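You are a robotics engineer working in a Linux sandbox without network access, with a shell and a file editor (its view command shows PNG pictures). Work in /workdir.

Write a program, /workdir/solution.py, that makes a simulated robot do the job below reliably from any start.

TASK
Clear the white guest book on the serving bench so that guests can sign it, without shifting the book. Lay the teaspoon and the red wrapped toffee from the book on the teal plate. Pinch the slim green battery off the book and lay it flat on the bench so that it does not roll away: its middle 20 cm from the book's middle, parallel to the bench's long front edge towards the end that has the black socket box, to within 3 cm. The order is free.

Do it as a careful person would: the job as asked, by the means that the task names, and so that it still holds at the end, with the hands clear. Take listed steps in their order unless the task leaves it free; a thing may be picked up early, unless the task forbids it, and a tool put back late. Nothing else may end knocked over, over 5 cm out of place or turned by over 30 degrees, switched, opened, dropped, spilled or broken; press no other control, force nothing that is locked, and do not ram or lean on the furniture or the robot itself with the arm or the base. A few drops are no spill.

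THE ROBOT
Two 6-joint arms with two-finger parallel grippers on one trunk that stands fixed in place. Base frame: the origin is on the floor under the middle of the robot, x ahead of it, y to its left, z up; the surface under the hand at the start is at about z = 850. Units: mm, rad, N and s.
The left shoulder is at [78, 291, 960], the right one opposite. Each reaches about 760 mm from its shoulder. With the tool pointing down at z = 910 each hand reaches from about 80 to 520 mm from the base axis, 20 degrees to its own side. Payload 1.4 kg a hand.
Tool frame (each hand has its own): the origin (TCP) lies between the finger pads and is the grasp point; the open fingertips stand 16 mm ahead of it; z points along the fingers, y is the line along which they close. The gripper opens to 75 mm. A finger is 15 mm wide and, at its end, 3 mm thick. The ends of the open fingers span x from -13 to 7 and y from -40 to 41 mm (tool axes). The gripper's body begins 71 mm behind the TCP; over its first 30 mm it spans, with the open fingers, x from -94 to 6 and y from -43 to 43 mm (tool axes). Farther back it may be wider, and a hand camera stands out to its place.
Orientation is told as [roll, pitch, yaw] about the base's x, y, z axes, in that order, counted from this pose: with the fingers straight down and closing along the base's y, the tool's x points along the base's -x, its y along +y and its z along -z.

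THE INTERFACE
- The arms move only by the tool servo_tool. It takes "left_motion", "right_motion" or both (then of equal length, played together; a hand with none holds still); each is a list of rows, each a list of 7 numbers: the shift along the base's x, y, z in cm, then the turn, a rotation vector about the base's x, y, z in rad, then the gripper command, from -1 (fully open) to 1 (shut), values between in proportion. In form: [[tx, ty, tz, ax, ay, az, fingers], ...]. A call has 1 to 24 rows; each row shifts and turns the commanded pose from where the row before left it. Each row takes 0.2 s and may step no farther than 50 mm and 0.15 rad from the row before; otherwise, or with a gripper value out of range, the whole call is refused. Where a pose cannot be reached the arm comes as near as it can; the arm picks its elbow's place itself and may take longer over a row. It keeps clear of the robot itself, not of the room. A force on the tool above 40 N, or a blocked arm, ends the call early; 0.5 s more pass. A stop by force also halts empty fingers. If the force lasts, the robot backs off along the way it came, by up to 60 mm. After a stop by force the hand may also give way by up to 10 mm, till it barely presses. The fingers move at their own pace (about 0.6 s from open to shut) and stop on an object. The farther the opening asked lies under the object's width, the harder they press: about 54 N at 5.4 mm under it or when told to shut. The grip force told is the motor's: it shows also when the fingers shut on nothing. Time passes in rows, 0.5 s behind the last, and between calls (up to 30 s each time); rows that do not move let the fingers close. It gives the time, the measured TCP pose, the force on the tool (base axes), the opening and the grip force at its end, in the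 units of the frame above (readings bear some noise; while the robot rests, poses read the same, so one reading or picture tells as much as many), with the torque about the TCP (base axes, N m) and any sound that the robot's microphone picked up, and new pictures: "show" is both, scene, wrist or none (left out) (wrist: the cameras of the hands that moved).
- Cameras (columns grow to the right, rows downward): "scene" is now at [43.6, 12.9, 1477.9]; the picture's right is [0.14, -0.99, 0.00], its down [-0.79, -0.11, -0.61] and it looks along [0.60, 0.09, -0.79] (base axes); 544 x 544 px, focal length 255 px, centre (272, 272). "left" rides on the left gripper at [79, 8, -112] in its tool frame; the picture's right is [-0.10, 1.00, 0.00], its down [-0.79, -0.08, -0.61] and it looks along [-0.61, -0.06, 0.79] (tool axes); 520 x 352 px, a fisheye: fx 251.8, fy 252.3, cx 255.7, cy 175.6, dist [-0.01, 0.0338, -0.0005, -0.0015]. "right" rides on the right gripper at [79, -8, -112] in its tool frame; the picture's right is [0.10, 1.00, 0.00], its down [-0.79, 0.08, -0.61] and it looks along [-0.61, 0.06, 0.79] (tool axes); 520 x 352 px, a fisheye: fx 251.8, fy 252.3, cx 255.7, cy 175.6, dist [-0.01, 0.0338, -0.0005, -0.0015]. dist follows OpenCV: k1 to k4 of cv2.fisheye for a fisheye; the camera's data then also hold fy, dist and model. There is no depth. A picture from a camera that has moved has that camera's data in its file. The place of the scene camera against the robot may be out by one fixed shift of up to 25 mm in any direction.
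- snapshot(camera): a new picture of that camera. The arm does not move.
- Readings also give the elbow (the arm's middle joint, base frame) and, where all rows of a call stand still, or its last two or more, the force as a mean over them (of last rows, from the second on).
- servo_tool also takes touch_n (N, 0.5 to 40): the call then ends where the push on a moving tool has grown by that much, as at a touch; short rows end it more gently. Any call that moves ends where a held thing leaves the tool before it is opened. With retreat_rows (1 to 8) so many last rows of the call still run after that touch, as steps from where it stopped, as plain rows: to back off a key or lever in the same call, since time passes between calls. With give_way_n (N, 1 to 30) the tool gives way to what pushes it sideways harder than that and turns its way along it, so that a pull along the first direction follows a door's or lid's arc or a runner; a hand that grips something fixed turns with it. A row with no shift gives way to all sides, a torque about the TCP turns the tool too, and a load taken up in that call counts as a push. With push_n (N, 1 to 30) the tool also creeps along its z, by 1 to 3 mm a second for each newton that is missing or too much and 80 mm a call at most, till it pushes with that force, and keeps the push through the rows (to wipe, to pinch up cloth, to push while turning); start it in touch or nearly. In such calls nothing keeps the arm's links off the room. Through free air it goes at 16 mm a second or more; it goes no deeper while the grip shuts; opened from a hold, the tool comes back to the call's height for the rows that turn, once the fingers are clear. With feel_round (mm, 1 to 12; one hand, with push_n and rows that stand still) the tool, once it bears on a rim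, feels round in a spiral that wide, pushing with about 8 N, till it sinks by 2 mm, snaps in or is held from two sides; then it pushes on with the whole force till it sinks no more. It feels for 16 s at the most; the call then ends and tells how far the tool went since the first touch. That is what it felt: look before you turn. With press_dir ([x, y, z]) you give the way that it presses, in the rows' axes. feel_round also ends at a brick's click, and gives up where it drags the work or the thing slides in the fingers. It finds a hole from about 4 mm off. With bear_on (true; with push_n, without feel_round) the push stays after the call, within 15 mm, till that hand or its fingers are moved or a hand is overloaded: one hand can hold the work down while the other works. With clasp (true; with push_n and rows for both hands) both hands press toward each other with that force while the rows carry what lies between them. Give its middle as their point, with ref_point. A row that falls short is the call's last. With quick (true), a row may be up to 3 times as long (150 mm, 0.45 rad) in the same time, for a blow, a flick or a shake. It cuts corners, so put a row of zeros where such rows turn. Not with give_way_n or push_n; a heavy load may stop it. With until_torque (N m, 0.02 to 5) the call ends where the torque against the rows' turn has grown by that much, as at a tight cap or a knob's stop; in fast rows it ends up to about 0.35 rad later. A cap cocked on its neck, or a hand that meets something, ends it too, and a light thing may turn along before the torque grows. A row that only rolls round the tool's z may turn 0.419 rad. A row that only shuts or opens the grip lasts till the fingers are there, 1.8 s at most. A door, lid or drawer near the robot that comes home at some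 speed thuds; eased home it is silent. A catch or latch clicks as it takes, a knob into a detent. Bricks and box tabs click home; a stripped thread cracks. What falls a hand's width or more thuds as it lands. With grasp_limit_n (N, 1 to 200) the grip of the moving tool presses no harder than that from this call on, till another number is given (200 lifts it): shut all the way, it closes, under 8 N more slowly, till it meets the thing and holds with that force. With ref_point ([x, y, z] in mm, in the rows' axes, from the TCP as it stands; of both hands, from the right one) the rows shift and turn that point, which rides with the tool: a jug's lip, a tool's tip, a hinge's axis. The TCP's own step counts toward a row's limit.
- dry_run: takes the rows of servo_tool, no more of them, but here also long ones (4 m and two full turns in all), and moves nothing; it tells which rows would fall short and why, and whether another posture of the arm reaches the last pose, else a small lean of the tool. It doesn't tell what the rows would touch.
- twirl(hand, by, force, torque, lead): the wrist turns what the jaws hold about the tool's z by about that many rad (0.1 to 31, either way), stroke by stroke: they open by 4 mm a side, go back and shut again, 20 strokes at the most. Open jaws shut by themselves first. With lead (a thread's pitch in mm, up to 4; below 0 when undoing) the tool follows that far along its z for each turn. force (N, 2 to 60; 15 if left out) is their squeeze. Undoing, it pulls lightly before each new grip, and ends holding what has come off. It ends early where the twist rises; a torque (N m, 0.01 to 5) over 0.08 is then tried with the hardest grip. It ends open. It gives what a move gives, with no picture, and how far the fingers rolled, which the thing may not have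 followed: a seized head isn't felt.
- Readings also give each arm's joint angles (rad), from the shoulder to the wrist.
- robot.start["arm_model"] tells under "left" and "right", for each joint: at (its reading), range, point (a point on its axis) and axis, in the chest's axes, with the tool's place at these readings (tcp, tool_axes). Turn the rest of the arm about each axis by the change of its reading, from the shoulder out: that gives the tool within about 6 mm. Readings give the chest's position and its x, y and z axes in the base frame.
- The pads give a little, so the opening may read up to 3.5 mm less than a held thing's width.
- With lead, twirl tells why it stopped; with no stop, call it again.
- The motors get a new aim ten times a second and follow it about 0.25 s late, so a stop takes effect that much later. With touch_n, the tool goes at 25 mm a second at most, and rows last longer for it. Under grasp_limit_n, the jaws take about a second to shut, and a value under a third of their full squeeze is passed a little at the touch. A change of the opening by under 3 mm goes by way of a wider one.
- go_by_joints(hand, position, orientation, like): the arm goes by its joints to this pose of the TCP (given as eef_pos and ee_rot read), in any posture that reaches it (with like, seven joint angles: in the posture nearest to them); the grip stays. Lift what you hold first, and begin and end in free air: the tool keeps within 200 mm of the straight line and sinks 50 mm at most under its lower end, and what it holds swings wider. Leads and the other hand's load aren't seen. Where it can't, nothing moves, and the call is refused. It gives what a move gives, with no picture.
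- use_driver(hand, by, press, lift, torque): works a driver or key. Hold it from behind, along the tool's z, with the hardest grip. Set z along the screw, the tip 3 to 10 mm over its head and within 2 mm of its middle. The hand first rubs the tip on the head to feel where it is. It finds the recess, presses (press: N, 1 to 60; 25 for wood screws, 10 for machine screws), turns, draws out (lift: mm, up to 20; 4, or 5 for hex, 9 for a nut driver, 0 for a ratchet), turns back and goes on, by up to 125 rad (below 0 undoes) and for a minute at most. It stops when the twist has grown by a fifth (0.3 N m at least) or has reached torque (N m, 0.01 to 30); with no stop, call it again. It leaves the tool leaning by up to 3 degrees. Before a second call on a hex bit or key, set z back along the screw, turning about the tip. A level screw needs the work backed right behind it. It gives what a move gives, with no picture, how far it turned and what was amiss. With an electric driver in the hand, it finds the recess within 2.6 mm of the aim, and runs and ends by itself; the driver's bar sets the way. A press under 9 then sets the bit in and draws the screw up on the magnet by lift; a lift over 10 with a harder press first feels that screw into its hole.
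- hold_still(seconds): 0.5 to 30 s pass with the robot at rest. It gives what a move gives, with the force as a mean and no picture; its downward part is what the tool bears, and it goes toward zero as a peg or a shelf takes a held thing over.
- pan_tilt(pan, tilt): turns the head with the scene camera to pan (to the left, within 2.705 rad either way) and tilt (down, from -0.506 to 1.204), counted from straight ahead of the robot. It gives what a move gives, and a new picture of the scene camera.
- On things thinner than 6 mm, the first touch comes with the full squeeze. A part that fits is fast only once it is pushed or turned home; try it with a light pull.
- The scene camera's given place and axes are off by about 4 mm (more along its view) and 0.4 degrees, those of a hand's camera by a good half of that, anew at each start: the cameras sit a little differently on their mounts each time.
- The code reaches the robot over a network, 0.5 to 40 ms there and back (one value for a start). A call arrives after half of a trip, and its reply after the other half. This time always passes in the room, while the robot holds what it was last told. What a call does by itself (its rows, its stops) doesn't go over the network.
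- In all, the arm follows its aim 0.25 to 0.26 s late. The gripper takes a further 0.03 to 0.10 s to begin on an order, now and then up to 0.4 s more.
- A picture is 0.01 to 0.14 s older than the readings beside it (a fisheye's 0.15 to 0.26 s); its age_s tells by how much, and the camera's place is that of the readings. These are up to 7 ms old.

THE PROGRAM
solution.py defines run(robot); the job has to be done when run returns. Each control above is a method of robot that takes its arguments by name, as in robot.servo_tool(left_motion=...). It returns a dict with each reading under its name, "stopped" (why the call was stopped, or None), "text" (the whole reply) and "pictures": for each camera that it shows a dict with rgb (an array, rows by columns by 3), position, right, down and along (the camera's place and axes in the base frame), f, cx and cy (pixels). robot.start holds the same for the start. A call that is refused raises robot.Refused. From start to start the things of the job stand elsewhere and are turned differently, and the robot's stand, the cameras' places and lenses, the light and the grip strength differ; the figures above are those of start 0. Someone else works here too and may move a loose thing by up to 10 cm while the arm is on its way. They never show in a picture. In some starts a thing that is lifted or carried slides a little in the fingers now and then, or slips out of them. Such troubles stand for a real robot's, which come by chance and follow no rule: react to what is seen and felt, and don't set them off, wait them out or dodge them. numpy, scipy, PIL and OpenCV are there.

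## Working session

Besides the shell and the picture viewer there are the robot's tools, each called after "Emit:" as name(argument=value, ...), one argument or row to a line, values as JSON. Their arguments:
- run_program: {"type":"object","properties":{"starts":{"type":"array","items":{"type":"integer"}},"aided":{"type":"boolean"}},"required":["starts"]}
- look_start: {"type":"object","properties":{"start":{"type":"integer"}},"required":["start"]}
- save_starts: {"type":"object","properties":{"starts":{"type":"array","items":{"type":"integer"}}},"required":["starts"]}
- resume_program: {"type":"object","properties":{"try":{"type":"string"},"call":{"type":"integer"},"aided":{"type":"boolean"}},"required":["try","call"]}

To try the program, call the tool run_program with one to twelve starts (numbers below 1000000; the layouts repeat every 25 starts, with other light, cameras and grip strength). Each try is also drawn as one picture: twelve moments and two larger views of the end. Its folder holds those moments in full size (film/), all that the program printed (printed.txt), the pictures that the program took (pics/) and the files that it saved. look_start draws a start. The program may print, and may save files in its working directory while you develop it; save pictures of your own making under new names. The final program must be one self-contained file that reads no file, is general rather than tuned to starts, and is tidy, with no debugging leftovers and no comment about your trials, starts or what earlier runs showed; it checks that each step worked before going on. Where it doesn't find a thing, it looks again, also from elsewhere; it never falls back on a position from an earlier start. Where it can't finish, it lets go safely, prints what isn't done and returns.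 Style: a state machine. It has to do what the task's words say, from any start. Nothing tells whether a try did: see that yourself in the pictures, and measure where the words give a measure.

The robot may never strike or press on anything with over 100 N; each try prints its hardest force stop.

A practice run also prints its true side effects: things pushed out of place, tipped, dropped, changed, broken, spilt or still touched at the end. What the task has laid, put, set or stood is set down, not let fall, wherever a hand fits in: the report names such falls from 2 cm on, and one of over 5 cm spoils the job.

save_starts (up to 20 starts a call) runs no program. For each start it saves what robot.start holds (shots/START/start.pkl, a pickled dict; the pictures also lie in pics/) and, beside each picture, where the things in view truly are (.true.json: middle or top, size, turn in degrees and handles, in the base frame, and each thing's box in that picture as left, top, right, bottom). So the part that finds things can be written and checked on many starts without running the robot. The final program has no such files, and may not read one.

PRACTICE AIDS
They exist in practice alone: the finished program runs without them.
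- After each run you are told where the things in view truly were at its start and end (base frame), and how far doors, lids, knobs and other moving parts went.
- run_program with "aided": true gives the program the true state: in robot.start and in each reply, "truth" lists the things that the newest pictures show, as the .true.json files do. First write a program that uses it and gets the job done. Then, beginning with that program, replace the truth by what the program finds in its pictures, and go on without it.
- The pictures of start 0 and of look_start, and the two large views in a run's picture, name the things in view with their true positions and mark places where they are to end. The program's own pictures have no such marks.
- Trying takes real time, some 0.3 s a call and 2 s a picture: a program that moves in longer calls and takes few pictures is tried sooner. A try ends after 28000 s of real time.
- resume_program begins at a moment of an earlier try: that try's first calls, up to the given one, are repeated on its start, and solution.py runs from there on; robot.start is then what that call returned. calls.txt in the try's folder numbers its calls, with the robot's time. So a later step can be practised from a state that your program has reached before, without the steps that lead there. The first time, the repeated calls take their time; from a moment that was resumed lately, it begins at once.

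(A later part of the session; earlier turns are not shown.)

```bash
cd /workdir && sed -n 1,560p solution.py
```

```text
"""Clear the guest book: teaspoon and toffee onto the plate, battery onto the bench.

The head camera maps the bench. Each hand camera then finds its own true pose from the
outlines of book and plate, which takes out the sag and play of the arm, and guides the
pinch. Things are carried low and set down by touch. Units: mm, rad, N.
"""
from dataclasses import dataclass, replace
from enum import Enum, auto
from itertools import product
from operator import itemgetter

import cv2
import numpy as np
from scipy.ndimage import map_coordinates
from scipy.optimize import least_squares
from scipy.spatial.transform import Rotation

BENCH_Z = 850.0
BOOK_SIZE = np.array([155.0, 205.0])
BOOK_Z = BENCH_Z + 11
PLATE_RADIUS = 99.5
PLATE_FLAT_RADIUS = 63.0
PLATE_FLOOR_Z = BENCH_Z + 6
PLATE_RIM_Z = BENCH_Z + 20
BATTERY_OFFSET = 200.0
SOCKET_SIDE = -1        # the socket box is fixed at the bench's right end, seen from its front

MOST_ROWS = 24
FULL_GAP = 75.0
TOOL_DOWN = np.diag([-1.0, 1.0, -1.0])
UP = np.array([0.0, 0.0, 1.0])
# Sections of a finger from its tip back: tool z, least and greatest tool x, thickness.
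FINGER = np.array([[16.7, -8, 7, 2.7], [-13, -26, 6.5, 8.6], [-50, -52, 6.5, 22], [-66, -66, 6.5, 27]])


@dataclass(frozen=True, eq=False)
class Kind:
    """A thing as a row of stations: place along it, half width, middle height, half height."""
    name: str
    stations: np.ndarray
    feet: tuple                 # the two places along it on which it rests
    pinches: tuple              # places along it to pinch at, the best first
    least_gap: float            # the fingers read less than this when they hold nothing
    least_score: float = 0.17   # a poorer match with a picture isn't the thing
    leeway: float = 2.2         # how far the closing fingers may push it aside
    balance: float = 0.0        # the place along it where it balances
    coloured_from: int = 0      # the first station of the part that has the thing's colour


SPOON = Kind(
    "teaspoon",
    np.array([[-70, 2, 3, 1], [-66, 4.6, 2.5, 1], [-52, 4.7, 1.5, 1], [-19, 3, 7, 1], [12, 1.8, 12.5, 1],
              [22, 2, 12.5, 1], [26, 7, 11.5, 1], [35, 12.5, 11, 1], [46, 14.5, 10.5, 1], [58, 12, 10, 1],
              [66, 7, 10, 1], [70, 1, 10, 1]]),
    feet=(-55, 46), pinches=(10, 16, 4, -2, -10, -19, 44),
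    least_gap=1.2, least_score=0.3, leeway=0.4, balance=18)
TOFFEE = Kind(
    "toffee",
    np.array([[-15, 5, 6, 4], [-10, 2.5, 6, 2], [-8, 7.5, 6, 6], [8, 7.5, 6, 6], [10, 2.5, 6, 2], [15, 5, 6, 4]]),
    feet=(-7, 7), pinches=(0, -4, 4), least_gap=4.0)
BATTERY = Kind(
    "battery",
    np.array([[-25, 7.2, 7.2, 7.2], [-11, 7.2, 7.2, 7.2], [25, 7.2, 7.2, 7.2]]),
    feet=(-20, 20), pinches=(0, -6, 6, -12, 12, -18, 18), least_gap=6.0, coloured_from=1)
KINDS = (BATTERY, SPOON, TOFFEE)
CLEAR_SCORE = 0.5       # a match with a picture that leaves no doubt


def heading(angle):
    return np.array([np.cos(angle), np.sin(angle)])


def turn2(angle):
    return np.array([[np.cos(angle), -np.sin(angle)], [np.sin(angle), np.cos(angle)]])


def wrap(angle, period=2 * np.pi):
    return (angle + period / 2) % period - period / 2


def rotation(vector):
    return cv2.Rodrigues(np.asarray(vector, float))[0]


def rotation_vector(matrix):
    return Rotation.from_matrix(matrix).as_rotvec()


def tool_axes(tilt, yaw):
    """Fingers closing level, leaning forward by tilt in the direction yaw."""
    return rotation(yaw * UP) @ rotation([0, -tilt, 0]) @ TOOL_DOWN


def at_height(xy, z):
    xy = np.asarray(xy, float)
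    return np.concatenate([xy, np.broadcast_to(z, xy.shape[:-1])[..., None]], -1)


def ramp(value, low, high):
    return np.clip((value - low) / (high - low), 0, 1)


def distance(a, b):
    return np.linalg.norm(np.subtract(a, b), axis=-1)


def outside_book(xy, book, book_yaw):
    """How far the points lie outside the book's outline; below 0 inside."""
    return (np.abs((xy - book) @ turn2(book_yaw)) - BOOK_SIZE / 2).max(-1)


@dataclass
class Thing:
    kind: Kind
    xy: np.ndarray
    yaw: float
    z: float                # the height of what it lies on, under its middle
    slope: float = 0.0      # how that rises along it

    def point(self, along):
        return self.xy + np.multiply.outer(along, heading(self.yaw))

    def ground(self, along):
        return self.z + self.slope * np.asarray(along)


class Layout:
    """What is known of the bench top."""

    def __init__(self, book, book_yaw, plate):
        self.book, self.book_yaw, self.plate = book, book_yaw, plate
        self.edge_yaw = None        # the direction square to the front edge, into the bench
        self.edge_offset = None
        self.things = {}

    def behind_edge(self, xy):
        return xy @ heading(self.edge_yaw) - self.edge_offset

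    def surface(self, xy):
        """The height of bench, book or plate at the points."""
        radius = distance(xy, self.plate)
        dish = np.interp(radius, [PLATE_FLAT_RADIUS, PLATE_RADIUS], [PLATE_FLOOR_Z, PLATE_RIM_Z])
        rest = np.where(outside_book(xy, self.book, self.book_yaw) < 0, BOOK_Z, BENCH_Z)
        return np.where(radius < PLATE_RADIUS, dish, rest)

    def laid(self, kind, xy, yaw):
        """A thing as it would rest at this place: with its weight as low as it can be."""
        along, slopes = np.linspace(*kind.stations[[0, -1], 0], 29), np.linspace(-0.4, 0.4, 81)
        _, wide, middle, high = (np.interp(along, kind.stations[:, 0], column) for column in kind.stations.T)
        keel = np.minimum(middle - high, np.abs(along[:, None] - kind.feet).min(1) ** 2 / 60)
        across = np.linspace(-1, 1, 9)[:, None]
        points = xy + np.stack(np.broadcast_arrays(along, across * wide), -1) @ turn2(yaw).T
        least = (self.surface(points) - keel - across ** 2 * (middle - keel)).max(0)
        heights = (least - np.outer(slopes, along)).max(1)
        best = np.argmin(heights + kind.balance * slopes + np.abs(slopes))
        return Thing(kind, xy, yaw, heights[best], slopes[best])

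    def hemmed_in(self, thing):
        """Whether a thing lies on the bench too near the plate's rim, or under it, for the fingers."""
        (along, wide), feet = thing.kind.stations.T[:2], thing.point(thing.kind.feet)
        return (np.min(distance(thing.point(along), self.plate) - wide) < PLATE_RADIUS + 12
                and distance(feet, self.plate).min() > PLATE_RADIUS - 8
                and outside_book(feet, self.book, self.book_yaw).min() > 0)

    def top(self, xy, leave_out):
        """The height of whatever stands at the points, but for the thing of one kind."""
        height = self.surface(xy)
        for thing in self.things.values():
            if thing.kind is not leave_out:
                along, wide, middle, high = thing.kind.stations.T
                local = (xy - thing.xy) @ turn2(thing.yaw)
                s = local[..., 0]
                inside = np.abs(local[..., 1]) < np.interp(s, along, wide, -1, -1)
                tall = thing.ground(s) + np.interp(s, along, middle + high)
                height = np.where(inside, np.maximum(height, tall), height)
        return height

    def battery_goal(self):
        return self.book + BATTERY_OFFSET * heading(self.edge_yaw + SOCKET_SIDE * np.pi / 2)

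    def in_place(self, kind):
        thing = self.things.get(kind)
        if thing is None:
            return False
        if kind is BATTERY:
            return distance(thing.xy, self.battery_goal()) < 20
        return distance(thing.point(kind.feet), self.plate).max() < PLATE_FLAT_RADIUS + 8


# ---------------------------------------------------------------- seeing

class View:
    """A picture whose camera pose can be corrected by a shift and a turn about a pivot."""

    def __init__(self, picture, pivot=None):
        self.picture = picture
        self.rgb = picture["rgb"].astype(np.float32)
        self.read_origin = np.array(picture["position"], float)
        self.read_axes = np.array([picture[k] for k in ("right", "down", "along")], float).T
        self.pivot = self.read_origin.copy() if pivot is None else pivot
        self.clear = np.ones(self.rgb.shape[:2], np.float32)
        self.correct(np.zeros(6))

    def correct(self, error):
        turn = rotation(error[3:6])
        self.origin = self.pivot + error[:3] + turn @ (self.read_origin - self.pivot)
        self.axes = turn @ self.read_axes

    def pixels(self, in_camera):
        pic = self.picture
        x, y, z = np.moveaxis(in_camera, -1, 0)
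        if pic.get("model") == "fisheye":
            radius = np.hypot(x, y) + 1e-9
            angle = np.minimum(np.arctan2(radius, z), 1.5)
            scale = angle * np.polyval([*pic["dist"][::-1], 1], angle ** 2) / radius
        else:
            scale = 1 / np.maximum(z, 1e-3)
        return np.stack([pic["cx"] - 0.5 + pic["f"] * scale * x,
                         pic["cy"] - 0.5 + pic.get("fy", pic["f"]) * scale * y], -1)

    def project(self, points):
        return self.pixels((points - self.origin) @ self.axes)


class HandView(View):
    """A hand camera's picture, with the gripper masked out."""

    def __init__(self, picture, tcp, tool, gap, mount, mount_axes):
        super().__init__(picture, tcp)
        self.gap, self.mount, self.mount_axes = gap, mount, mount_axes
        self.read_origin, self.read_axes = tcp + tool @ mount, tool @ mount_axes
        self.correct(np.zeros(6))
        rows, columns = np.indices(self.clear.shape)
        hidden = np.hypot(columns - picture["cx"], rows - picture["cy"]) > 1.04 * picture["f"]
        hidden = (hidden | (rows > picture["cy"] + 0.25 * picture["f"])).astype(np.uint8)
        for side in (-1, 1):
            fill_sections(hidden, self.tool_pixels(self.finger(side)))
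        self.clear = 1 - cv2.dilate(hidden, np.ones((9, 9), np.uint8)).astype(np.float32)

    def tool_pixels(self, points, shift=0):
        return self.pixels((points - self.mount - shift) @ self.mount_axes)

    def finger(self, side):
        return np.array([[[x, side * (self.gap / 2 + y), z] for x in (far, near) for y in (0, thick)]
                         for z, far, near, thick in FINGER])

    def fitted_mount(self):
        """Where the camera truly sits on the hand, told by the fingertips' outlines, or None."""
        points, tangents, insides = [], [], []
        for side in (-1, 1):
            (far, _, inner, outer), (_, _, _, outer_back) = self.finger(side)[:2]
            for first, last, parts in ((inner, far, np.linspace(0.15, 0.4, 3)),
                                       (outer, outer_back, np.linspace(0.1, 0.7, 8)),
                                       (inner, outer, [0.4, 0.5, 0.6])):
                points += [first + part * (last - first) for part in parts]
                tangents += [(last - first) / distance(last, first)] * len(parts)
                insides += [(inner + outer_back) / 2] * len(parts)
        points, tangents, insides = map(np.array, (points, tangents, insides))
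        darkness, shift = -np.log(self.rgb.mean(2) + 60), np.zeros(3)
        for reach in (6, 3, 2):
            pixels = self.tool_pixels(points, shift)
            outward = image_normals(self.tool_pixels(points + tangents, shift) - pixels,
                                    pixels - self.tool_pixels(insides, shift))
            found, drop = find_edges([(darkness, pixels)], outward, reach)

            def misses(shift):
                return ((self.tool_pixels(points, shift) - found) * outward).sum(1)

            shift = least_squares(lambda shift: np.r_[softened(misses(shift)[drop > 0.2] / (reach / 5)),
                                                      shift / 2], shift).x
        agrees = (drop > 0.2) & (np.abs(misses(shift)) < 1)
        return self.mount + shift if agrees.reshape(2, -1).mean(1).min() > 0.8 else None


def image_normals(tangents, outward):
    normals = tangents[:, ::-1] * [1, -1] / (distance(tangents, 0)[:, None] + 1e-9)
    return normals * np.sign((normals * outward).sum(1))[:, None]


def find_edges(layers, outward, reach):
    """Where images drop most along each normal, and by how much; 0 where they are hidden.

    Each layer is an image and the pixels of an edge expected in it; all are matched together.
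    Returns the pixels of the first layer's edge.
    """
    steps, pixels = np.arange(-reach - 1.5, reach + 1.51, 0.25), layers[0][1]
    profile = sum(map_coordinates(image, (starts[:, None] + steps[:, None] * outward[:, None]).T[::-1],
                                  order=1, cval=np.nan).T for image, starts in layers)
    drop = np.nan_to_num(profile[:, :-12] - profile[:, 12:])
    near_peak = np.abs(np.arange(drop.shape[1]) - drop.argmax(1)[:, None]) <= 6
    weight = np.maximum(drop - 0.7 * drop.max(1, keepdims=True), 0) * near_peak + 1e-9
    found = pixels + ((weight @ steps[6:-6]) / weight.sum(1))[:, None] * outward
    return found, drop.max(1) * np.isfinite(profile[:, np.abs(steps) <= 3.5]).all(1)


def softened(misses):
    """Residuals in which outliers count little."""
    return np.sign(misses) * np.sqrt(np.log1p(misses ** 2))


def fill_sections(image, sections, value=1):
    """Draws the body spanned by each pair of neighbouring sections, given in pixels."""
    fixed = np.round(np.clip(sections, -4000, 4000) * 16).astype(np.int32)
    for first, second in zip(fixed, fixed[1:]):
        cv2.fillConvexPoly(image, cv2.convexHull(np.vstack([first, second])), value, cv2.LINE_8, 4)


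def whiteness(rgb):
    red, green, blue = np.moveaxis(rgb + 5, -1, 0)
    return ramp(blue / red, 0.68, 0.85) * ramp(green / red, 1.4, 1.25) * ramp(np.minimum(red, green), 55, 90)


def tealness(rgb):
    red, green, blue = np.moveaxis(rgb + 5, -1, 0)
    return ramp(np.minimum(green, blue) / red, 1.25, 1.5) * ramp(green, 35, 60)


class TopView:
    """A picture redrawn as seen from straight above, on a level plane."""

    def __init__(self, view, middle, half_size, z, step):
        self.view, self.z, self.step = view, z, step
        self.corner = np.subtract(middle, half_size)
        counts = (2 * np.broadcast_to(half_size, 2) / step).astype(int) + 1
        self.xy = self.corner + step * np.stack(np.meshgrid(*map(np.arange, counts)), -1)
        pixels = view.project(at_height(self.xy, z)).astype(np.float32)
        self.rgb = cv2.remap(view.rgb, pixels, None, cv2.INTER_LINEAR)
        self.clear = (cv2.remap(view.clear, pixels, None, cv2.INTER_LINEAR) > 0.99).astype(np.float32)

    def cells(self, points):
        """Where points of any height show in the top."""
        rays = points - self.view.origin
        hits = self.view.origin + rays * (self.z - self.view.origin[2]) / np.minimum(rays[..., 2:], -1)
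        return (hits[..., :2] - self.corner) / self.step

    def hits(self, z):
        """Where the ray through each cell meets another level."""
        origin = self.view.origin
        return origin[:2] + (self.xy - origin[:2]) * (z - origin[2]) / (self.z - origin[2])

    def likeness(self, kind, layout):
        """From 0 to 1, how far each cell stands out from its ground in a thing's colour."""
        red, green, blue = np.moveaxis(self.rgb, -1, 0)
        if kind is TOFFEE:
            return self.standing_out((red - green) / (red + green + 10), 0.55)
        if kind is BATTERY:
            other = np.maximum(red, blue)
            return self.standing_out((green - other) / (green + other + 10), 0.2)
        return self.metal(layout)

    def metal(self, layout):
        """Metal mirrors the room: it is dark on the book, dark or grey on the plate, cold on the wood."""
        red, green, blue = np.moveaxis(self.rgb, -1, 0)
        matt = cv2.morphologyEx(green, cv2.MORPH_OPEN, np.ones((int(7 / self.step) | 1,) * 2, np.uint8))
        ground = -self.ground(-matt)
        dark = np.clip((ground - green) / (0.7 * ground + 10), 0, 1)
        warmth = (red - green) / (red + green + 10)
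        teal = self.ground(warmth)
        grey = ramp(teal, -0.15, -0.25) * np.clip((teal - warmth) / (0.75 * teal - 1e-3), 0, 1)
        off_top, off_foot = (outside_book(self.hits(z), layout.book, layout.book_yaw) for z in (BOOK_Z, BENCH_Z))
        off_rim = distance(self.hits(PLATE_RIM_Z), layout.plate) - PLATE_RADIUS
        blur = 1.6 * distance(at_height(self.xy, self.z), self.view.origin) / self.view.picture["f"]
        on_wood = np.min([off_top, off_foot, off_rim], axis=0) > blur
        coldness = (blue + 8) / (red + 8)
        wood = on_wood & (self.clear > 0) & (coldness < 0.7)
        cold = on_wood * ramp(coldness / (np.median(coldness[wood]) if wood.any() else 0.5), 1.2, 1.7)
        metal = np.where(on_wood, self.standing_out(cold, 1), np.maximum(dark, grey))
        metal[(off_top > blur / 2) & (off_foot < 0)] *= 0.4
        toffee, battery = ramp(warmth, 0.1, 0.5) * self.likeness(TOFFEE, layout), self.likeness(BATTERY, layout)
        return metal * ramp(np.maximum(toffee, battery), 0.6, 0.35)

    def ground(self, feature):
        size = int(42 / self.step) | 1
        kernel = np.ones((size, size), np.uint8)
        smooth = cv2.blur(feature, (3, 3))
        lowest = cv2.erode(np.where(self.clear > 0, smooth, np.float32(1e3)), kernel)
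        return np.minimum(cv2.dilate(np.where(lowest < 1e3, lowest, np.float32(-255)), kernel), 1)

    def standing_out(self, feature, pure):
        ground = self.ground(feature)
        return np.clip((feature - ground) / np.maximum(pure - ground, 0.6 * pure), 0, 1)

    def search(self, likeness, outline, yaws, rim, allowed=None):
        """The best place and yaw for a flat shape, filled and with an empty rim round it."""
        reach = int((np.abs(outline).max() * 1.3 + rim) / self.step)
        evidence = (likeness - 0.3) * self.clear
        rim_kernel = cv2.getStructuringElement(cv2.MORPH_ELLIPSE, (2 * int(rim / self.step) + 1,) * 2)
        best = (-np.inf, None, None)
        for yaw in yaws:
            shape = np.zeros((2 * reach + 1,) * 2, np.uint8)
            fill_sections(shape, outline @ turn2(yaw).T / self.step + reach)
            around = cv2.dilate(shape, rim_kernel) - shape
            stamp = (shape / shape.sum() - around / around.sum()).astype(np.float32)
            score = cv2.filter2D(evidence, -1, stamp, borderType=cv2.BORDER_CONSTANT)
            if allowed is not None:
                score[~allowed] = -1
            _, peak, _, (column, row) = cv2.minMaxLoc(score)
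            if peak > best[0]:
                best = (peak, self.xy[row, column].copy(), yaw)
        return best


BOOK_OUTLINE = np.array([[[-1, -1], [-1, 1]], [[1, -1], [1, 1]]]) * BOOK_SIZE / 2
CIRCLE = heading(np.linspace(0, 2 * np.pi, 72, endpoint=False)).T
PLATE_OUTLINE = PLATE_RADIUS * CIRCLE.reshape(2, -1, 2)


def landmark_edges(book, book_yaw, plate):
    """Points on the top edges of book and plate, their outward normals, and the edges' depths."""
    normals = np.repeat([[1, 0], [0, 1], [-1, 0], [0, -1]], 24, axis=0)
    spread = np.tile(np.linspace(-0.92, 0.92, 24), 4)[:, None]
    points = book + ((normals + spread * normals[:, ::-1]) * BOOK_SIZE / 2) @ turn2(book_yaw).T
    return (np.vstack([at_height(points, BOOK_Z), at_height(plate + PLATE_RADIUS * CIRCLE, PLATE_RIM_Z)]),
            at_height(np.vstack([normals @ turn2(book_yaw).T, CIRCLE]), 0),
            np.repeat([BOOK_Z - BENCH_Z, 0], [len(points), len(CIRCLE)]))


@dataclass
class Fit:
    """What align found, and on how many points of each outline the picture agrees."""
    state: np.ndarray
    on_book: int
    on_plate: int
    off_book: int           # points of the book's outline that are in view but don't agree

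    def support(self):
        return self.on_book + self.on_plate

    def sound(self):
        return self.support() >= 30 and self.off_book <= 5 + self.on_book / 4


def rough_align(view, guess, spread):
    """Like align, but by the white of the book and the teal of the plate: coarser, from farther off."""
    angles = np.mgrid[-1:1:0.035, -0.75:0.3:0.035].reshape(2, -1).T + 1e-3
    off_axis = distance(angles, 0)[:, None]
    rays = np.c_[angles * np.sin(off_axis) / off_axis, np.cos(off_axis)]
    pixels = view.pixels(rays).astype(np.float32)[None]
    shown = cv2.remap(view.clear, pixels, None, cv2.INTER_NEAREST)[0] > 0
    colours = cv2.remap(cv2.blur(view.rgb, (5, 5)), pixels, None, cv2.INTER_LINEAR)[0][shown]
    seen = np.r_[whiteness(colours), tealness(colours)]

    def residuals(change, blur):
        state = guess + change * spread
        view.correct(state)
        ways = rays[shown] @ view.axes.T
        ranges = np.outer([BENCH_Z, BOOK_Z, PLATE_RIM_Z] - view.origin[2], 1 / np.minimum(ways[:, 2], -0.05))
        hits = view.origin[:2] + ranges[..., None] * ways[:, :2]
        outside = np.array([outside_book(hits[:2], state[6:8], state[8]).min(0),
                            distance(hits[2], state[9:]) - PLATE_RADIUS])
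        blurs = blur * np.maximum(ranges[1], 50) ** 1.5 / 150 ** 0.5
        return np.r_[0.5 - 0.5 * np.tanh(outside / blurs).ravel() - seen, 0.7 * change]

    change = np.zeros(len(guess))
    for blur in (0.08, 0.03):
        change = least_squares(residuals, change, args=(blur,), max_nfev=15).x
    return guess + change * spread


def align(view, guess, spread, start):
    """Fits the outlines of book and plate to a picture, beginning at start.

    The unknowns are the camera's error (6), the book's place and yaw (3) and the plate's
    place (2), each held to its guess within its spread.
    """
    red, green, blue = np.where(view.clear > 0, np.moveaxis(view.rgb, -1, 0), np.nan)
    blueness = blue - red

    def edges(state):
        view.correct(state)
        return landmark_edges(state[6:8], state[8], state[9:])

    state = start
    for reach in (14, 8, 4, 3) if isinstance(view, HandView) else (5, 3):
        points, normals, depths = edges(state)
        pixels = view.project(points)
        outward = image_normals(view.project(points + np.cross(UP, normals)) - pixels,
                                view.project(points + normals) - pixels)
        side_shown = ((view.project(points - np.outer(depths, UP)) - pixels) * outward).sum(1)
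        feet = pixels + np.maximum(side_shown, 0)[:, None] * outward
        found, drop = find_edges([(green, pixels), (blueness, feet)], outward, reach)
        good = drop > 18

        def misses(change):
            points = edges(guess + change * spread)[0]
            return ((view.project(points) - found) * outward).sum(1)

        def residuals(change):
            return np.r_[softened(misses(change)[good] / max(0.6, reach / 6)), 0.7 * change]

        change = least_squares(residuals, (state - guess) / spread, max_nfev=25).x
        state = guess + change * spread
    agrees = good & (np.abs(misses(change)) < 1.3)
    on_book, on_plate = agrees[:-len(CIRCLE)].sum(), agrees[-len(CIRCLE):].sum()
    return Fit(state, on_book, on_plate, np.count_nonzero(drop[:-len(CIRCLE)]) - on_book)


def locate_hand(view, layout, error, closely):
    """Fits a hand's error and the plate's place to its picture; closely if the error is about known."""
    shift, turn = (4, 0.02) if closely else (12, 0.055)
    guess = np.r_[error, layout.book, layout.book_yaw, layout.plate]
    spread = np.array([shift] * 3 + [turn] * 3 + [0.01, 0.01, 1e-4, 6, 6])
    fit = align(view, guess, spread, rough_align(view, guess, spread))
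    if fit.on_plate < 25:
        view.correct(fit.state)
        top = TopView(view, layout.plate, 240, PLATE_RIM_Z, 2.5)
        score, plate, _ = top.search(tealness(top.rgb), PLATE_OUTLINE, [0], 15,
                                     distance(top.xy, layout.plate) < 130)
        if score > 0.45:
            guess[9:] = plate
            fit = max(fit, align(view, guess, spread, np.r_[fit.state[:9], plate]), key=Fit.support)
    return locate_hand(view, layout, error, False) if closely and not fit.sound() else fit


def body_sections(thing):
    along, wide, middle, high = thing.kind.stations.T
    ring = CIRCLE[::6] * np.c_[wide, high][:, None] + np.c_[0 * middle, middle][:, None]
    across, height = np.moveaxis(ring, -1, 0)
    return at_height(thing.point(along)[:, None] + np.multiply.outer(across, heading(thing.yaw + np.pi / 2)),
                     thing.ground(along)[:, None] + height)


def fit_thing(view, layout, guess):
    """Moves a thing's model until it covers its image. Returns it with a score from 0 to 1."""
    kind, close_up = guess.kind, isinstance(view, HandView)
    length = kind.stations[-1, 0]
    top = TopView(view, guess.xy, length + 45, guess.z + 6, 0.5 if close_up else 1.0)
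    likeness = top.likeness(kind, layout)
    evidence = (likeness - 0.42) * top.clear

    def placed(offset):
        return replace(guess, xy=guess.xy + turn2(guess.yaw) @ offset[:2], yaw=guess.yaw + offset[2] / length)

    def covered(thing):
        mask, sections = np.zeros(evidence.shape, np.uint8), top.cells(body_sections(thing))
        fill_sections(mask, sections[kind.coloured_from:])
        if kind is BATTERY:     # its bare near end hides some of the green
            cap_is_near = (view.origin[:2] - thing.xy) @ heading(thing.yaw) < 0
            fill_sections(mask, sections[[0, 1] if cap_is_near else [2, 2]], 0)
        return mask

    def merit(offset, image):
        mask = covered(placed(offset))
        return cv2.mean(image, mask)[0] * cv2.countNonZero(mask)

    offset, moves = np.zeros(3), np.array([[0, 1, 0], [1, 0, 0], [0, 0, 1], [0, 0.6, 0.6], [0, 0.6, -0.6]])
    if kind is SPOON and close_up and view.gap < 22 and cv2.mean(top.clear, covered(guess))[0] < 0.9:
        moves = moves[:1]       # the fingers hide the bowl, and the handle tells only the sideways place
    for stride in (4, 2, 1, 0.5, 0.25):
        image = cv2.GaussianBlur(evidence, (0, 0), max(stride, 0.5) / top.step)
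        best = merit(offset, image)
        for _ in range(6):
            neighbours = offset + stride * np.vstack([moves, -moves])
            merits = [merit(neighbour, image) for neighbour in neighbours]
            if max(merits) <= best:
                break
            best, offset = max(merits), neighbours[np.argmax(merits)]
    thing = placed(offset)
    mask = covered(thing)
    around = cv2.dilate(mask, np.ones((2 * int(7 / top.step) + 1,) * 2, np.uint8)) - mask
```

```bash
cd /workdir && cat mont.py; ls runs/049_start306/pics | grep png | tr '\n' ' '; echo; ls runs/049_start311/pics | grep png | tr '\n' ' '; echo; awk '{printf "%s:%s%s ", $1,$2,($4=="pan_tilt"?"P":"")}' runs/049_start306/calls.txt
```

```text
import sys
from PIL import Image, ImageDraw
out=sys.argv[1]; cols=int(sys.argv[2]); sc=float(sys.argv[3]); fs=sys.argv[4:]
ims=[Image.open(f).convert('RGB') for f in fs]
w=int(max(i.width for i in ims)*sc);h=int(max(i.height for i in ims)*sc)
W=Image.new('RGB',(w*cols,h*((len(ims)+cols-1)//cols)))
for k,(i,f) in enumerate(zip(ims,fs)):
    i=i.resize((int(i.width*sc),int(i.height*sc)),Image.BICUBIC); ImageDraw.Draw(i).text((3,3),'/'.join(f.split('/')[-3:]),fill=(255,255,0))
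    W.paste(i,(w*(k%cols),h*(k//cols)))
W.save(out)
000_left.png 000_right.png 000_scene.png 007_scene.png 011_right.png 017_scene.png 021_left.png 024_left.png 029_left.png 035_left.png 059_scene.png 063_left.png 066_left.png 070_left.png 076_left.png 095_left.png 097_left.png 119_scene.png 123_right.png 125_right.png 133_right.png 138_right.png 143_right.png 145_right.png 147_right.png 149_right.png 151_right.png 154_right.png 156_right.png 158_right.png 160_right.png 162_right.png 164_right.png 171_right.png 191_scene.png 194_right.png 196_right.png 202_right.png 206_right.png 225_scene.png 
000_left.png 000_right.png 000_scene.png 005_scene.png 009_right.png 012_right.png 017_right.png 023_right.png 045_scene.png 049_left.png 052_left.png 054_left.png 065_left.png 076_scene.png 080_left.png 083_left.png 088_left.png 091_left.png 093_left.png 095_left.png 098_left.png 100_left.png 102_left.png 105_left.png 107_left.png 109_left.png 112_left.png 114_left.png 116_left.png 121_left.png 143_scene.png 146_left.png 149_left.png 153_left.png 154_left.png 159_left.png 175_left.png 178_left.png 197_scene.png 
1:5.2 2:7.5 3:10.7 4:14.6 5:15.8P 6:24.6 7:28.2 8:28.9 9:31.9 10:35.8 11:41.2 12:42.2P 13:50.9 14:54.4 15:55.1 16:57.4 17:58.1 18:59.4 19:60.2 20:60.9 21:61.7 22:62.4 23:66.0 24:68.1 25:72.5 26:73.2 27:75.3 28:76.0 29:76.7 30:77.4 31:78.1 32:78.8 33:79.5 34:80.3 35:81.0 36:81.7 37:82.4 38:83.1 39:85.0 40:86.2 41:88.1 42:90.2 43:93.4 44:97.3 45:98.3P 46:106.9 47:110.5 48:111.2 49:113.3 50:114.0 51:115.1 52:115.8 53:116.5 54:117.2 55:120.7 56:122.9 57:127.6 58:128.3 59:130.7 60:131.4 61:132.2 62:132.9 63:133.6 64:134.3 65:135.0 66:135.7 67:136.4 68:137.2 69:137.9 70:138.6 71:139.3 72:141.0 73:142.1 74:144.1 75:144.8 76:148.5 77:149.2 78:150.3 79:151.1 80:151.8 81:152.5 82:153.2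 83:153.9 84:154.6 85:155.4 86:156.1 87:156.8 88:157.5 89:158.2 90:158.9 91:159.6 92:161.6 93:163.6 94:166.7 95:170.9 96:171.9P 97:181.1 98:185.1 99:185.8 100:188.3 101:189.1 102:190.3 103:191.0 104:191.7 105:192.4 106:193.1 107:193.8 108:194.6 109:196.0 110:196.7 111:197.4 112:198.1 113:198.8 114:200.5 115:201.3 116:202.0 117:202.7 118:204.1 119:204.9 120:206.2 121:206.9 122:208.3 123:209.0 124:210.3 125:211.0 126:212.3 127:213.0 128:214.4 129:215.2 130:216.5 131:217.2 132:218.6 133:219.3 134:220.8 135:221.5 136:222.8 137:223.6 138:227.1 139:229.1 140:231.8 141:236.6 142:237.3 143:239.1 144:239.8 145:240.5 146:241.3 147:242.0 148:242.7 149:243.4 150:244.1 151:244.8 152:245.6 153:246.3 154:247.0 155:248.9 156:250.0 157:252.0 158:254.1 159:257.5 160:262.7 161:263.7P 162:270.8 163:274.1 164:274.9 165:277.3 166:278.0 167:279.1 168:279.8 169:280.6 170:281.3 171:282.0 172:285.4 173:287.2 174:289.5 175:290.2 176:291.8 177:292.6 178:293.3 179:294.0 180:294.7 181:295.4 182:296.1 183:296.8 184:297.6 185:298.3 186:300.2 187:301.3 188:303.2 189:305.6 190:309.4 191:314.7 192:315.7P 
```

```bash
cd /workdir && sed -n 560,1010p solution.py
```

```text
    around = cv2.dilate(mask, np.ones((2 * int(7 / top.step) + 1,) * 2, np.uint8)) - mask
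    shown, shown_around = mask * top.clear > 0, around * top.clear > 0
    if shown.sum() < (0.25 if kind is SPOON else 0.4) * mask.sum() + 1 or not shown_around.any():
        return thing, 0.0
    if kind is BATTERY and not close_up:
        thing = point_cap_backward(top, thing)
    return thing, likeness[shown].mean() - likeness[shown_around].mean()


def point_cap_backward(top, battery):
    """The green part alone doesn't tell at which end the silver cap is: looks at both."""
    cap_end, green_start, green_end = BATTERY.stations[:, 0]
    flipped = replace(battery, xy=battery.point(green_start + green_end), yaw=battery.yaw + np.pi)

    def contrast(thing):
        cap, left = thing.point(np.linspace(cap_end + 1, green_start - 4, 8)), heading(thing.yaw + np.pi / 2)
        lines = np.array([at_height(cap + aside * left, thing.z + height)
                          for aside, height in ((-14, 6), (14, 6), (-4, 9), (0, 10), (4, 9))])
        colours = cv2.remap(top.rgb, top.cells(lines).astype(np.float32), None, cv2.INTER_LINEAR)
        return distance(colours[:2, None], colours[2:]).min(0).mean()

    return max((battery, flipped), key=contrast)


def find_thing(view, layout, kind, middle, half_size):
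    """Looks for a thing on the bench top within a window. Returns the best match and its score."""
    top = TopView(view, middle, half_size, BOOK_Z + 4, 2.0)
    along, wide = kind.stations[kind.coloured_from:, :2].T
    outline = np.stack([np.c_[along, -wide], np.c_[along, wide]], 1)
    yaws = np.linspace(0, 2 * np.pi, 60, endpoint=False) if kind is SPOON else np.arange(12) * np.pi / 12
    lies_on = np.maximum(whiteness(top.rgb), tealness(top.rgb))
    lies_on = np.maximum(lies_on, (top.rgb[..., 0] > top.rgb[..., 2] + 15) & (top.rgb[..., 1] > 45))
    shown = cv2.blur(top.clear, (25, 25))
    allowed = (cv2.blur(lies_on * top.clear, (25, 25)) > 0.55 * shown) & (layout.behind_edge(top.xy) > 0)
    if kind is SPOON:       # other things on the bench are grey too
        allowed &= np.minimum(outside_book(top.xy, layout.book, layout.book_yaw),
                              distance(top.xy, layout.plate) - PLATE_RADIUS) < 130
    score, xy, yaw = top.search(top.likeness(kind, layout), outline, yaws, 8, allowed)
    if score < 0.08:
        return None, 0.0
    if kind is not SPOON and kind in layout.things:
        known = layout.things[kind]
        if abs(wrap(yaw - known.yaw)) > np.pi / 2:
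            xy, yaw = xy + (along[0] + along[-1]) * heading(yaw), yaw + np.pi
    return settle_thing(view, layout, layout.laid(kind, xy, yaw))


def settle_thing(view, layout, guess):
    """Fits a thing, and again as long as its new place gives it another height."""
    for _ in range(3):
        thing, score = fit_thing(view, layout, guess)
        guess = layout.laid(thing.kind, thing.xy, thing.yaw)
        if abs(guess.z - thing.z) < 1:
            break
    if thing.z > BENCH_Z and layout.hemmed_in(thing):       # it may as well lie under the rim as on it
        flat = fit_thing(view, layout, replace(thing, z=BENCH_Z, slope=0.0))
        return max((thing, score), flat, key=itemgetter(1))
    return thing, score


def follow_thing(view, layout, known):
    """Finds a thing again, or None. The farther from its known place, the clearer the match must be."""
    kind, matches = known.kind, [settle_thing(view, layout, known)]
    if matches[0][1] < CLEAR_SCORE:
        matches.append(find_thing(view, layout, kind, known.xy, 130 + kind.stations[-1, 0]))
    for thing, score in sorted(matches, key=itemgetter(1), reverse=True):
        moved = distance(thing.point(kind.feet), known.point(kind.feet)).max() if thing else np.inf
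        if score > np.interp(moved, [8, 40], [kind.least_score, CLEAR_SCORE]):
            return thing
    return None


def find_front_edge(view, layout):
    """The bench's front edge is the long, straight step from dark to bright before the book."""
    depths, spread = np.arange(-330.0, -BOOK_SIZE[0] / 2 - 8), np.linspace(-330, 330, 67)
    grid = np.stack(np.meshgrid(depths, spread, indexing="ij"), -1)
    best = (15, None, None)
    for yaw in np.radians(np.arange(-30, 30.1, 0.5)):
        pixels = view.project(at_height(layout.book + grid @ turn2(yaw).T, BENCH_Z)).astype(np.float32)
        strip = cv2.remap(view.rgb, pixels, None, cv2.INTER_LINEAR)[..., 1]
        rise = np.minimum(strip[6:] - strip[:-6], 90).mean(1)
        if rise.max() > best[0]:
            best = (rise.max(), yaw, layout.book @ heading(yaw) + depths[rise.argmax() + 3])
    return best[1:]


def map_bench(picture):
    """Finds book, plate, front edge and things in a head picture. Returns a Layout or None."""
    view = View(picture)
    top = TopView(view, (520, 0), (300, 600), BOOK_Z, 3.0)
    book_score, book, yaw = top.search(whiteness(top.rgb), BOOK_OUTLINE, np.radians(np.arange(-90, 90, 5)), 15)
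    plate_score, plate, _ = top.search(tealness(top.rgb), PLATE_OUTLINE, [0], 15)
    if min(book_score, plate_score) < 0.4:
        return None
    spread = np.array([0.01, 0.01, 12, 0.004, 0.004, 0.0001, 20, 20, 0.2, 20, 20])
    guess = np.r_[np.zeros(6), book, yaw, plate]
    fit = align(view, guess, spread, guess)
    if fit.on_book < 55 or fit.on_plate < 40:
        return None
    layout = Layout(fit.state[6:8], fit.state[8], fit.state[9:])
    layout.edge_yaw, layout.edge_offset = find_front_edge(view, layout)
    if layout.edge_yaw is None:
        return None
    middle = layout.book + (130 - layout.behind_edge(layout.book)) * heading(layout.edge_yaw)
    for kind in KINDS:
        thing, score = find_thing(view, layout, kind, middle, (210, 470))
        if score > kind.least_score:
            layout.things[kind] = thing
    return layout


# ---------------------------------------------------------------- moving

class Interrupted(Exception):
    """A move was cut short, or can't be made."""


def hover(tcp):
    """The point over a grip from which the hand first looks."""
    return at_height(tcp[:2], max(tcp[2] + 36, BOOK_Z + 56))


class Arm:
    """One arm. Poses are true ones, in the frame of the layout: the read pose plus its error."""

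    FRICTION_LAG = np.array([3.0, 12.0, 9.0, 6.5, 5.0, 4.0]) * 1e-3
    HEAVINESS = np.array([1, 1, 1, 0.3, 0.3, 0.3])
    ELBOW, LEAST_ELBOW_BEND, EASY_ELBOW_BEND = 2, 0.5, 0.85
    BEARING = 10.0      # how far the command lies under a thing that the fingertips draw along

    def __init__(self, robot, side):
        self.robot, self.side = robot, side
        model, chest = robot.start["arm_model"][side], np.array(robot.start["chest position"])
        self.real = np.linalg.norm(model["axis"], axis=1) > 0.5
        self.model_angles, self.limits, axes, points = (
            np.array(model[key], float)[self.real] for key in ("at", "range", "axis", "point"))
        self.joint_axes, self.joint_points = axes / distance(axes, 0)[:, None], points + chest
        self.model_tcp = model["tcp"] + chest
        self.model_tool = Rotation.from_matrix(np.array(model["tool_axes"]).T).as_matrix()
        self.shoulder = self.joint_points[0, :2]
        self.reply = robot.start
        self.error = np.zeros(6)        # true pose less read pose: a shift and a turn about the TCP
        self.error_known = False
        camera, (tcp, tool) = View(robot.start["pictures"][side]), self.read_pose
        self.mount, self.mount_axes = tool.T @ (camera.origin - tcp), tool.T @ camera.axes
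        self.fitted_mounts = []
        self.lead = np.zeros(6)         # how far each joint's command is ahead of the joint
        self.opening = FULL_GAP
        self.parked = False

    def forward(self, angles):
        """The TCP, the tool's axes and the Jacobian at these joint angles."""
        turn, shift, axes, points = np.eye(3), np.zeros(3), [], []
        for axis, point, change in zip(self.joint_axes, self.joint_points, angles - self.model_angles):
            axes.append(turn @ axis)
            points.append(turn @ point + shift)
            turn = turn @ rotation(axis * change)
            shift = points[-1] - turn @ point
        tcp = turn @ self.model_tcp + shift
        return tcp, turn @ self.model_tool, np.c_[np.cross(axes, tcp - points), axes].T

    def inverse(self, tcp, tool, angles):
        """The joint angles for a read pose, starting from the given ones, or None."""
        weights = np.repeat([1.0, 200.0], 3)
        lowest, highest = self.limits.T.copy()
        lowest[self.ELBOW] = 0.28
        for _ in range(20):
            at, axes, jacobian = self.forward(angles)
            miss = weights * np.r_[tcp - at, rotation_vector(tool @ axes.T)]
            if np.abs(miss).max() < 0.02:
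                return angles
            jacobian = weights[:, None] * jacobian
            step = np.linalg.solve(jacobian.T @ jacobian + 20 * np.eye(6), jacobian.T @ miss)
            angles = np.clip(angles + step / max(1, np.abs(step).max() / 0.5), lowest, highest)
        return None

    def as_read(self, tcp, tool):
        return tcp - self.error[:3], rotation(-self.error[3:]) @ tool

    def strain(self, tcp, tool):
        """The cost of a pose: a stretched arm sways. Endless unless every joint has some room left."""
        angles = self.inverse(*self.as_read(tcp, tool), self.model_angles)
        if (angles is None or angles[self.ELBOW] < self.LEAST_ELBOW_BEND
                or np.abs(angles[:, None] - self.limits).min() < 0.06):
            return np.inf
        return 30 * max(self.EASY_ELBOW_BEND - angles[self.ELBOW], 0)

    def inward(self, point, by):
        """The place that much nearer to the shoulder than the point, seen from above."""
        return point[:2] + by * (self.shoulder - point[:2]) / distance(self.shoulder, point[:2])

    def reading(self, name):
        return self.reply[f"{self.side}_{name}"]

    @property
    def gap(self):
        return self.reading("finger_gap")

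    @property
    def read_pose(self):
        turn = Rotation.from_euler("xyz", self.reading("ee_rot")).as_matrix()
        return np.array(self.reading("eef_pos"), float), turn @ TOOL_DOWN

    @property
    def tcp(self):
        return self.read_pose[0] + self.error[:3]

    @property
    def tool(self):
        return rotation(self.error[3:]) @ self.read_pose[1]

    @property
    def angles(self):
        read = np.array(self.reading("joint angles"))[self.real]
        exact = self.inverse(*self.read_pose, read)
        return read if exact is None else exact

    def play(self, steps, **options):
        """Sends steps of the commanded pose (mm, rad), cut to the sizes that a call takes."""
        rows = []
        for step in np.array(steps, float):
            parts = int(max(distance(step[:3], 0) / 45, distance(step[3:], 0) / 0.14)) + 1
            row = [*(step[:3] / parts / 10), *(step[3:] / parts), 1 - 2 * self.opening / FULL_GAP]
            rows += [[float(value) for value in row]] * parts
        for first in range(0, len(rows), MOST_ROWS):
            self.reply = self.robot.servo_tool(**{f"{self.side}_motion": rows[first:first + MOST_ROWS]}, **options)
            self.parked = False
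            if self.reply["stopped"]:
                self.lead = np.zeros(6)
                raise Interrupted(self.reply["stopped"])

    def follow(self, path):
        """Leads the joints along a path, each ahead of its aim by the lag that friction gives."""
        poses = [self.forward(path[0] + self.lead)]
        for before, angles in zip(path, path[1:]):
            self.lead = np.clip(self.lead + 6 * (angles - before), -self.FRICTION_LAG, self.FRICTION_LAG)
            poses.append(self.forward(angles + self.lead))
        self.play([np.r_[b[0] - a[0], rotation_vector(b[1] @ a[1].T)] for a, b in zip(poses, poses[1:])])
        self.lead = self.lead + 0.6 * (path[-1] - self.angles)

    def move(self, tcp, tool, pace=20.0):
        """Goes straight to a pose at a mean pace in mm a row, or slower where the joints have far to go.

        The soft arm sways when a joint starts or stops briskly, so the joints ease in and out.
        """
        start, start_tool = self.read_pose
        goal, goal_tool = self.as_read(tcp, tool)
        turn = rotation_vector(goal_tool @ start_tool.T)
        line = [self.angles]
        for part in np.linspace(0, 1, MOST_ROWS + 1)[1:]:
            angles = self.inverse(start + part * (goal - start), rotation(part * turn) @ start_tool, line[-1])
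            if angles is not None:
                line.append(angles)
        if angles is None:
            raise Interrupted("the pose is out of reach")
        travel = np.r_[0, np.cumsum(distance(np.diff(line, axis=0) * self.HEAVINESS, 0) + 1e-9)]
        count = max(distance(goal, start) / pace, distance(turn, 0) / 0.07, 21 * np.sqrt(travel[-1]))
        eased = travel[-1] * np.sin(np.linspace(0, np.pi / 2, min(int(count) + 1, MOST_ROWS) + 1)) ** 2
        self.follow(np.array([np.interp(eased, travel, joint) for joint in np.transpose(line)]).T)

    def shift(self, step, rows=1):
        """Shifts the commanded pose without turning it, which the joints follow most evenly."""
        before = self.angles
        self.play([[*(step / rows), 0, 0, 0]] * rows)
        commanded = np.linalg.solve(self.forward(before)[2], [*step, 0, 0, 0])
        self.lead = np.clip(self.lead + commanded - (self.angles - before),
                            -2 * self.FRICTION_LAG, 2 * self.FRICTION_LAG)

    def near(self, tcp, sideways):
        """Whether the hand is at a point; a little low will do, as small rises come late."""
        return distance(self.tcp[:2], tcp[:2]) < sideways and -4 < self.tcp[2] - tcp[2] < 1.8

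    def creep(self, tcp):
        """Closes in on a point in small shifts, sinking only while above it. False if it is blocked."""
        behind = np.zeros(3)
        for _ in range(16):
            if self.near(tcp, 2.5):
                break
            if distance(behind, 0) > 14:
                self.shift(-behind)
                return False
            miss, before = tcp - self.tcp, self.tcp
            step = 0.65 * miss
            step[2] = np.clip(step[2], -6 if distance(miss[:2], 0) < 3 else -2, max(miss[2] - 3, 0))
            self.shift(step)
            moved = self.tcp - before
            behind = (behind + step - moved) * (distance(moved, 0) < 4)
        return True

    def come_over(self, tcp, tool, opening):
        """Goes to hover over a pose, from the side of the shoulder if the hand is parked."""
        over = hover(tcp)
        if self.parked:
            self.move(at_height(self.inward(over, 60), over[2] + 35), tool, 26)
        self.opening = opening
        self.move(over, tool, 14)

    def rise_to(self, z, pace=8.0):
        """Goes straight up, as far towards z as the arm reaches."""
        tcp, tool = self.tcp, self.tool
        for height in np.arange(z, tcp[2] + 3, -8.0):
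            goal = at_height(tcp[:2], height)
            if self.inverse(*self.as_read(goal, tool), self.angles) is not None:
                self.move(goal, tool, pace)
                return

    def touch_down(self, tcp):
        """Sinks towards a point till the hand stops following, then takes the pressure off."""
        sunk, heights = [0.0], [self.tcp[2]]
        while heights[-1] > tcp[2] - 25 and len(heights) < 60:
            miss = tcp - self.tcp
            steer = np.clip(0.5 * miss[:2], -1.5, 1.5) * (miss[2] < -6)
            step = 3.5 if miss[2] < -9 else 2.0
            self.shift(at_height(steer, -step))
            sunk.append(sunk[-1] + step)
            heights.append(self.tcp[2])
            behind = np.add(sunk, heights)
            pressed = behind[-1] - behind[-8:].min()
            stalled = len(heights) > 2 and heights[-3] - heights[-1] < 1
            if stalled and (heights[-1] < tcp[2] + 2.5 or pressed > 12):
                self.shift(min(pressed, behind[-1] - behind[-3] + 6) * UP)
                return True
        return False

    def slide(self, step):
        """Bears lightly on what the fingertips touch, draws it along by a step, and rises."""
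        start, way, commanded = self.tcp, step / distance(step, 0), 0.0
        self.shift(-self.BEARING * UP, 2)
        while (self.tcp - start) @ way < distance(step, 0) - 3 and commanded < distance(step, 0) + 30:
            self.shift(5 * way, 2)
            commanded += 5
        self.shift(self.BEARING * UP + ((self.tcp - start) @ way - commanded) * way, 2)
        self.rise_to(self.tcp[2] + 25, 4)

    def set_fingers(self, opening, rows=2, **options):
        self.opening = float(np.clip(opening, 0, FULL_GAP))
        self.play(np.zeros((rows, 6)), **options)

    def park(self):
        """Lifts the hand off the bench and draws it aside, out of the head camera's view."""
        if self.parked:
            return
        self.rise_to(BOOK_Z + 75)
        if self.tcp[2] < BOOK_Z + 120:
            self.move(at_height(self.inward(self.tcp, 70), BOOK_Z + 110), self.tool)
        self.opening, outward = FULL_GAP, np.sign(self.shoulder[1])
        self.move(np.array([290, 450 * outward, 1010.0]), tool_axes(0.2, 0.3 * outward), 26)
        self.parked, self.error_known = True, False

    def view(self):
        """A picture from the hand at rest, with the camera's mount checked against the fingertips."""
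        for _ in range(4):
            before = self.tcp
            self.play(np.zeros((1, 6)), show="wrist")
            if distance(self.tcp, before) < 1.2:
                break
        seen = (self.reply["pictures"][self.side], *self.read_pose, self.gap)
        fitted = HandView(*seen, self.mount, self.mount_axes).fitted_mount() if self.gap > 24 else None
        if fitted is not None:
            self.fitted_mounts.append(fitted)
        mount = np.median(self.fitted_mounts, axis=0) if self.fitted_mounts else self.mount
        return HandView(*seen, mount, self.mount_axes)


# ---------------------------------------------------------------- planning

PAD = np.array([0.0, 0.0, 9.5])     # the middle of what the pads cover of a low thing, in the tool
CAMERA = np.array([79.0, 0.0, -112.0])
TIP = np.array([FINGER[0, 2], 0, FINGER[0, 0]])     # the lowest corner of a leaning finger
READY_HEIGHT = 22.0
NEARLY_SHUT = 3.0
NUDGE_LENGTH = 26.0
TILTS = np.radians([25, 29, 33, 37, 41, 44, 47, 50])
cheapest = itemgetter(0)


@dataclass
class Grip:
    """A way to pinch a thing: where along it, the hand's yaw against it, opening and tilt."""
    along: float
    aside: float
    yaw: float
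    opening: float
    clearance: float        # how high the fingertips stay over what the thing lies on
    tilt: float = 0.0

    def tips(self, thing):
        """The point under the pads' middle, at the height of the fingertips."""
        point = thing.point(self.along) + self.aside * heading(thing.yaw + np.pi / 2)
        return at_height(point, thing.ground(self.along) + self.clearance)

    def pose(self, thing):
        tool = tool_axes(self.tilt, thing.yaw + self.yaw)
        return self.tips(thing) - at_height((tool @ PAD)[:2], (tool @ TIP)[2]), tool


@dataclass
class Transfer:
    arm: Arm
    grip: Grip
    goal: Thing
    goal_tilt: float
    cost: float


@dataclass
class Nudge:
    arm: Arm
    tcp: np.ndarray
    tool: np.ndarray
    step: np.ndarray


def crowding(layout, thing, grip):
    """The cost of how near the fingers come to anything else; grazing it is the last resort."""
    tips = grip.tips(thing)
    for margin, cost in ((-3, np.inf), (-1.5, 130), (0, 90), (2, 50), (4, 20), (8, 5)):
        ahead = np.linspace(-25 - margin, 10 + margin, 19)
        aside = np.linspace(-1, 1, 41) * (grip.opening / 2 + 4 + margin)
        swept = tips[:2] + np.stack(np.meshgrid(ahead, aside), -1) @ turn2(thing.yaw + grip.yaw).T
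        underside = np.maximum(1.2 * (-5 - margin - ahead), 0.45 * np.maximum(ahead - margin, 0))
        if np.any(layout.top(swept, thing.kind) > tips[2] + underside + max(0.4 * margin, -margin)):
            return cost
    return 0


def grips(layout, thing):
    """The least crowded grip for each yaw of the hand, with its cost, the best first."""
    kind, options = thing.kind, []
    along, wide, middle, high = kind.stations.T

    def clearances(place):
        """Heights for the fingertips, with a cost each; a shallow bite may miss."""
        height, top = np.interp(place, along, middle), np.interp(place, along, middle + high)
        usual = min(0.55 * height, 5.5)
        return [(2 * (more - usual) + 55 * (top - more < 3), more)
                for more in (usual, height - 3.5, height - 1.4) if more >= usual]

    for yaw in (0, np.pi):
        for slant in (0,) if kind is SPOON else (0, -0.25, 0.25):
            options.append([((place - kind.pinches[0]) ** 2 / 30 + (22 - spare) / 4 + 30 * abs(slant) + extra,
                             Grip(place, 0, yaw + slant, 2 * np.interp(place, along, wide) + spare, clearance))
                            for place in kind.pinches
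                            for spare in (22, 15, 9, 6) for extra, clearance in clearances(place)])
        if kind is not SPOON:
            options.append([(15 + abs(aside) + extra,
                             Grip(0, aside, yaw + np.pi / 2, 2 * along[-1] + 16, clearance))
                            for aside in (0, -3, 3, -6, 6) for extra, clearance in clearances(0)])
    bests = []
    for choices in options:
        best = (200, None)
```

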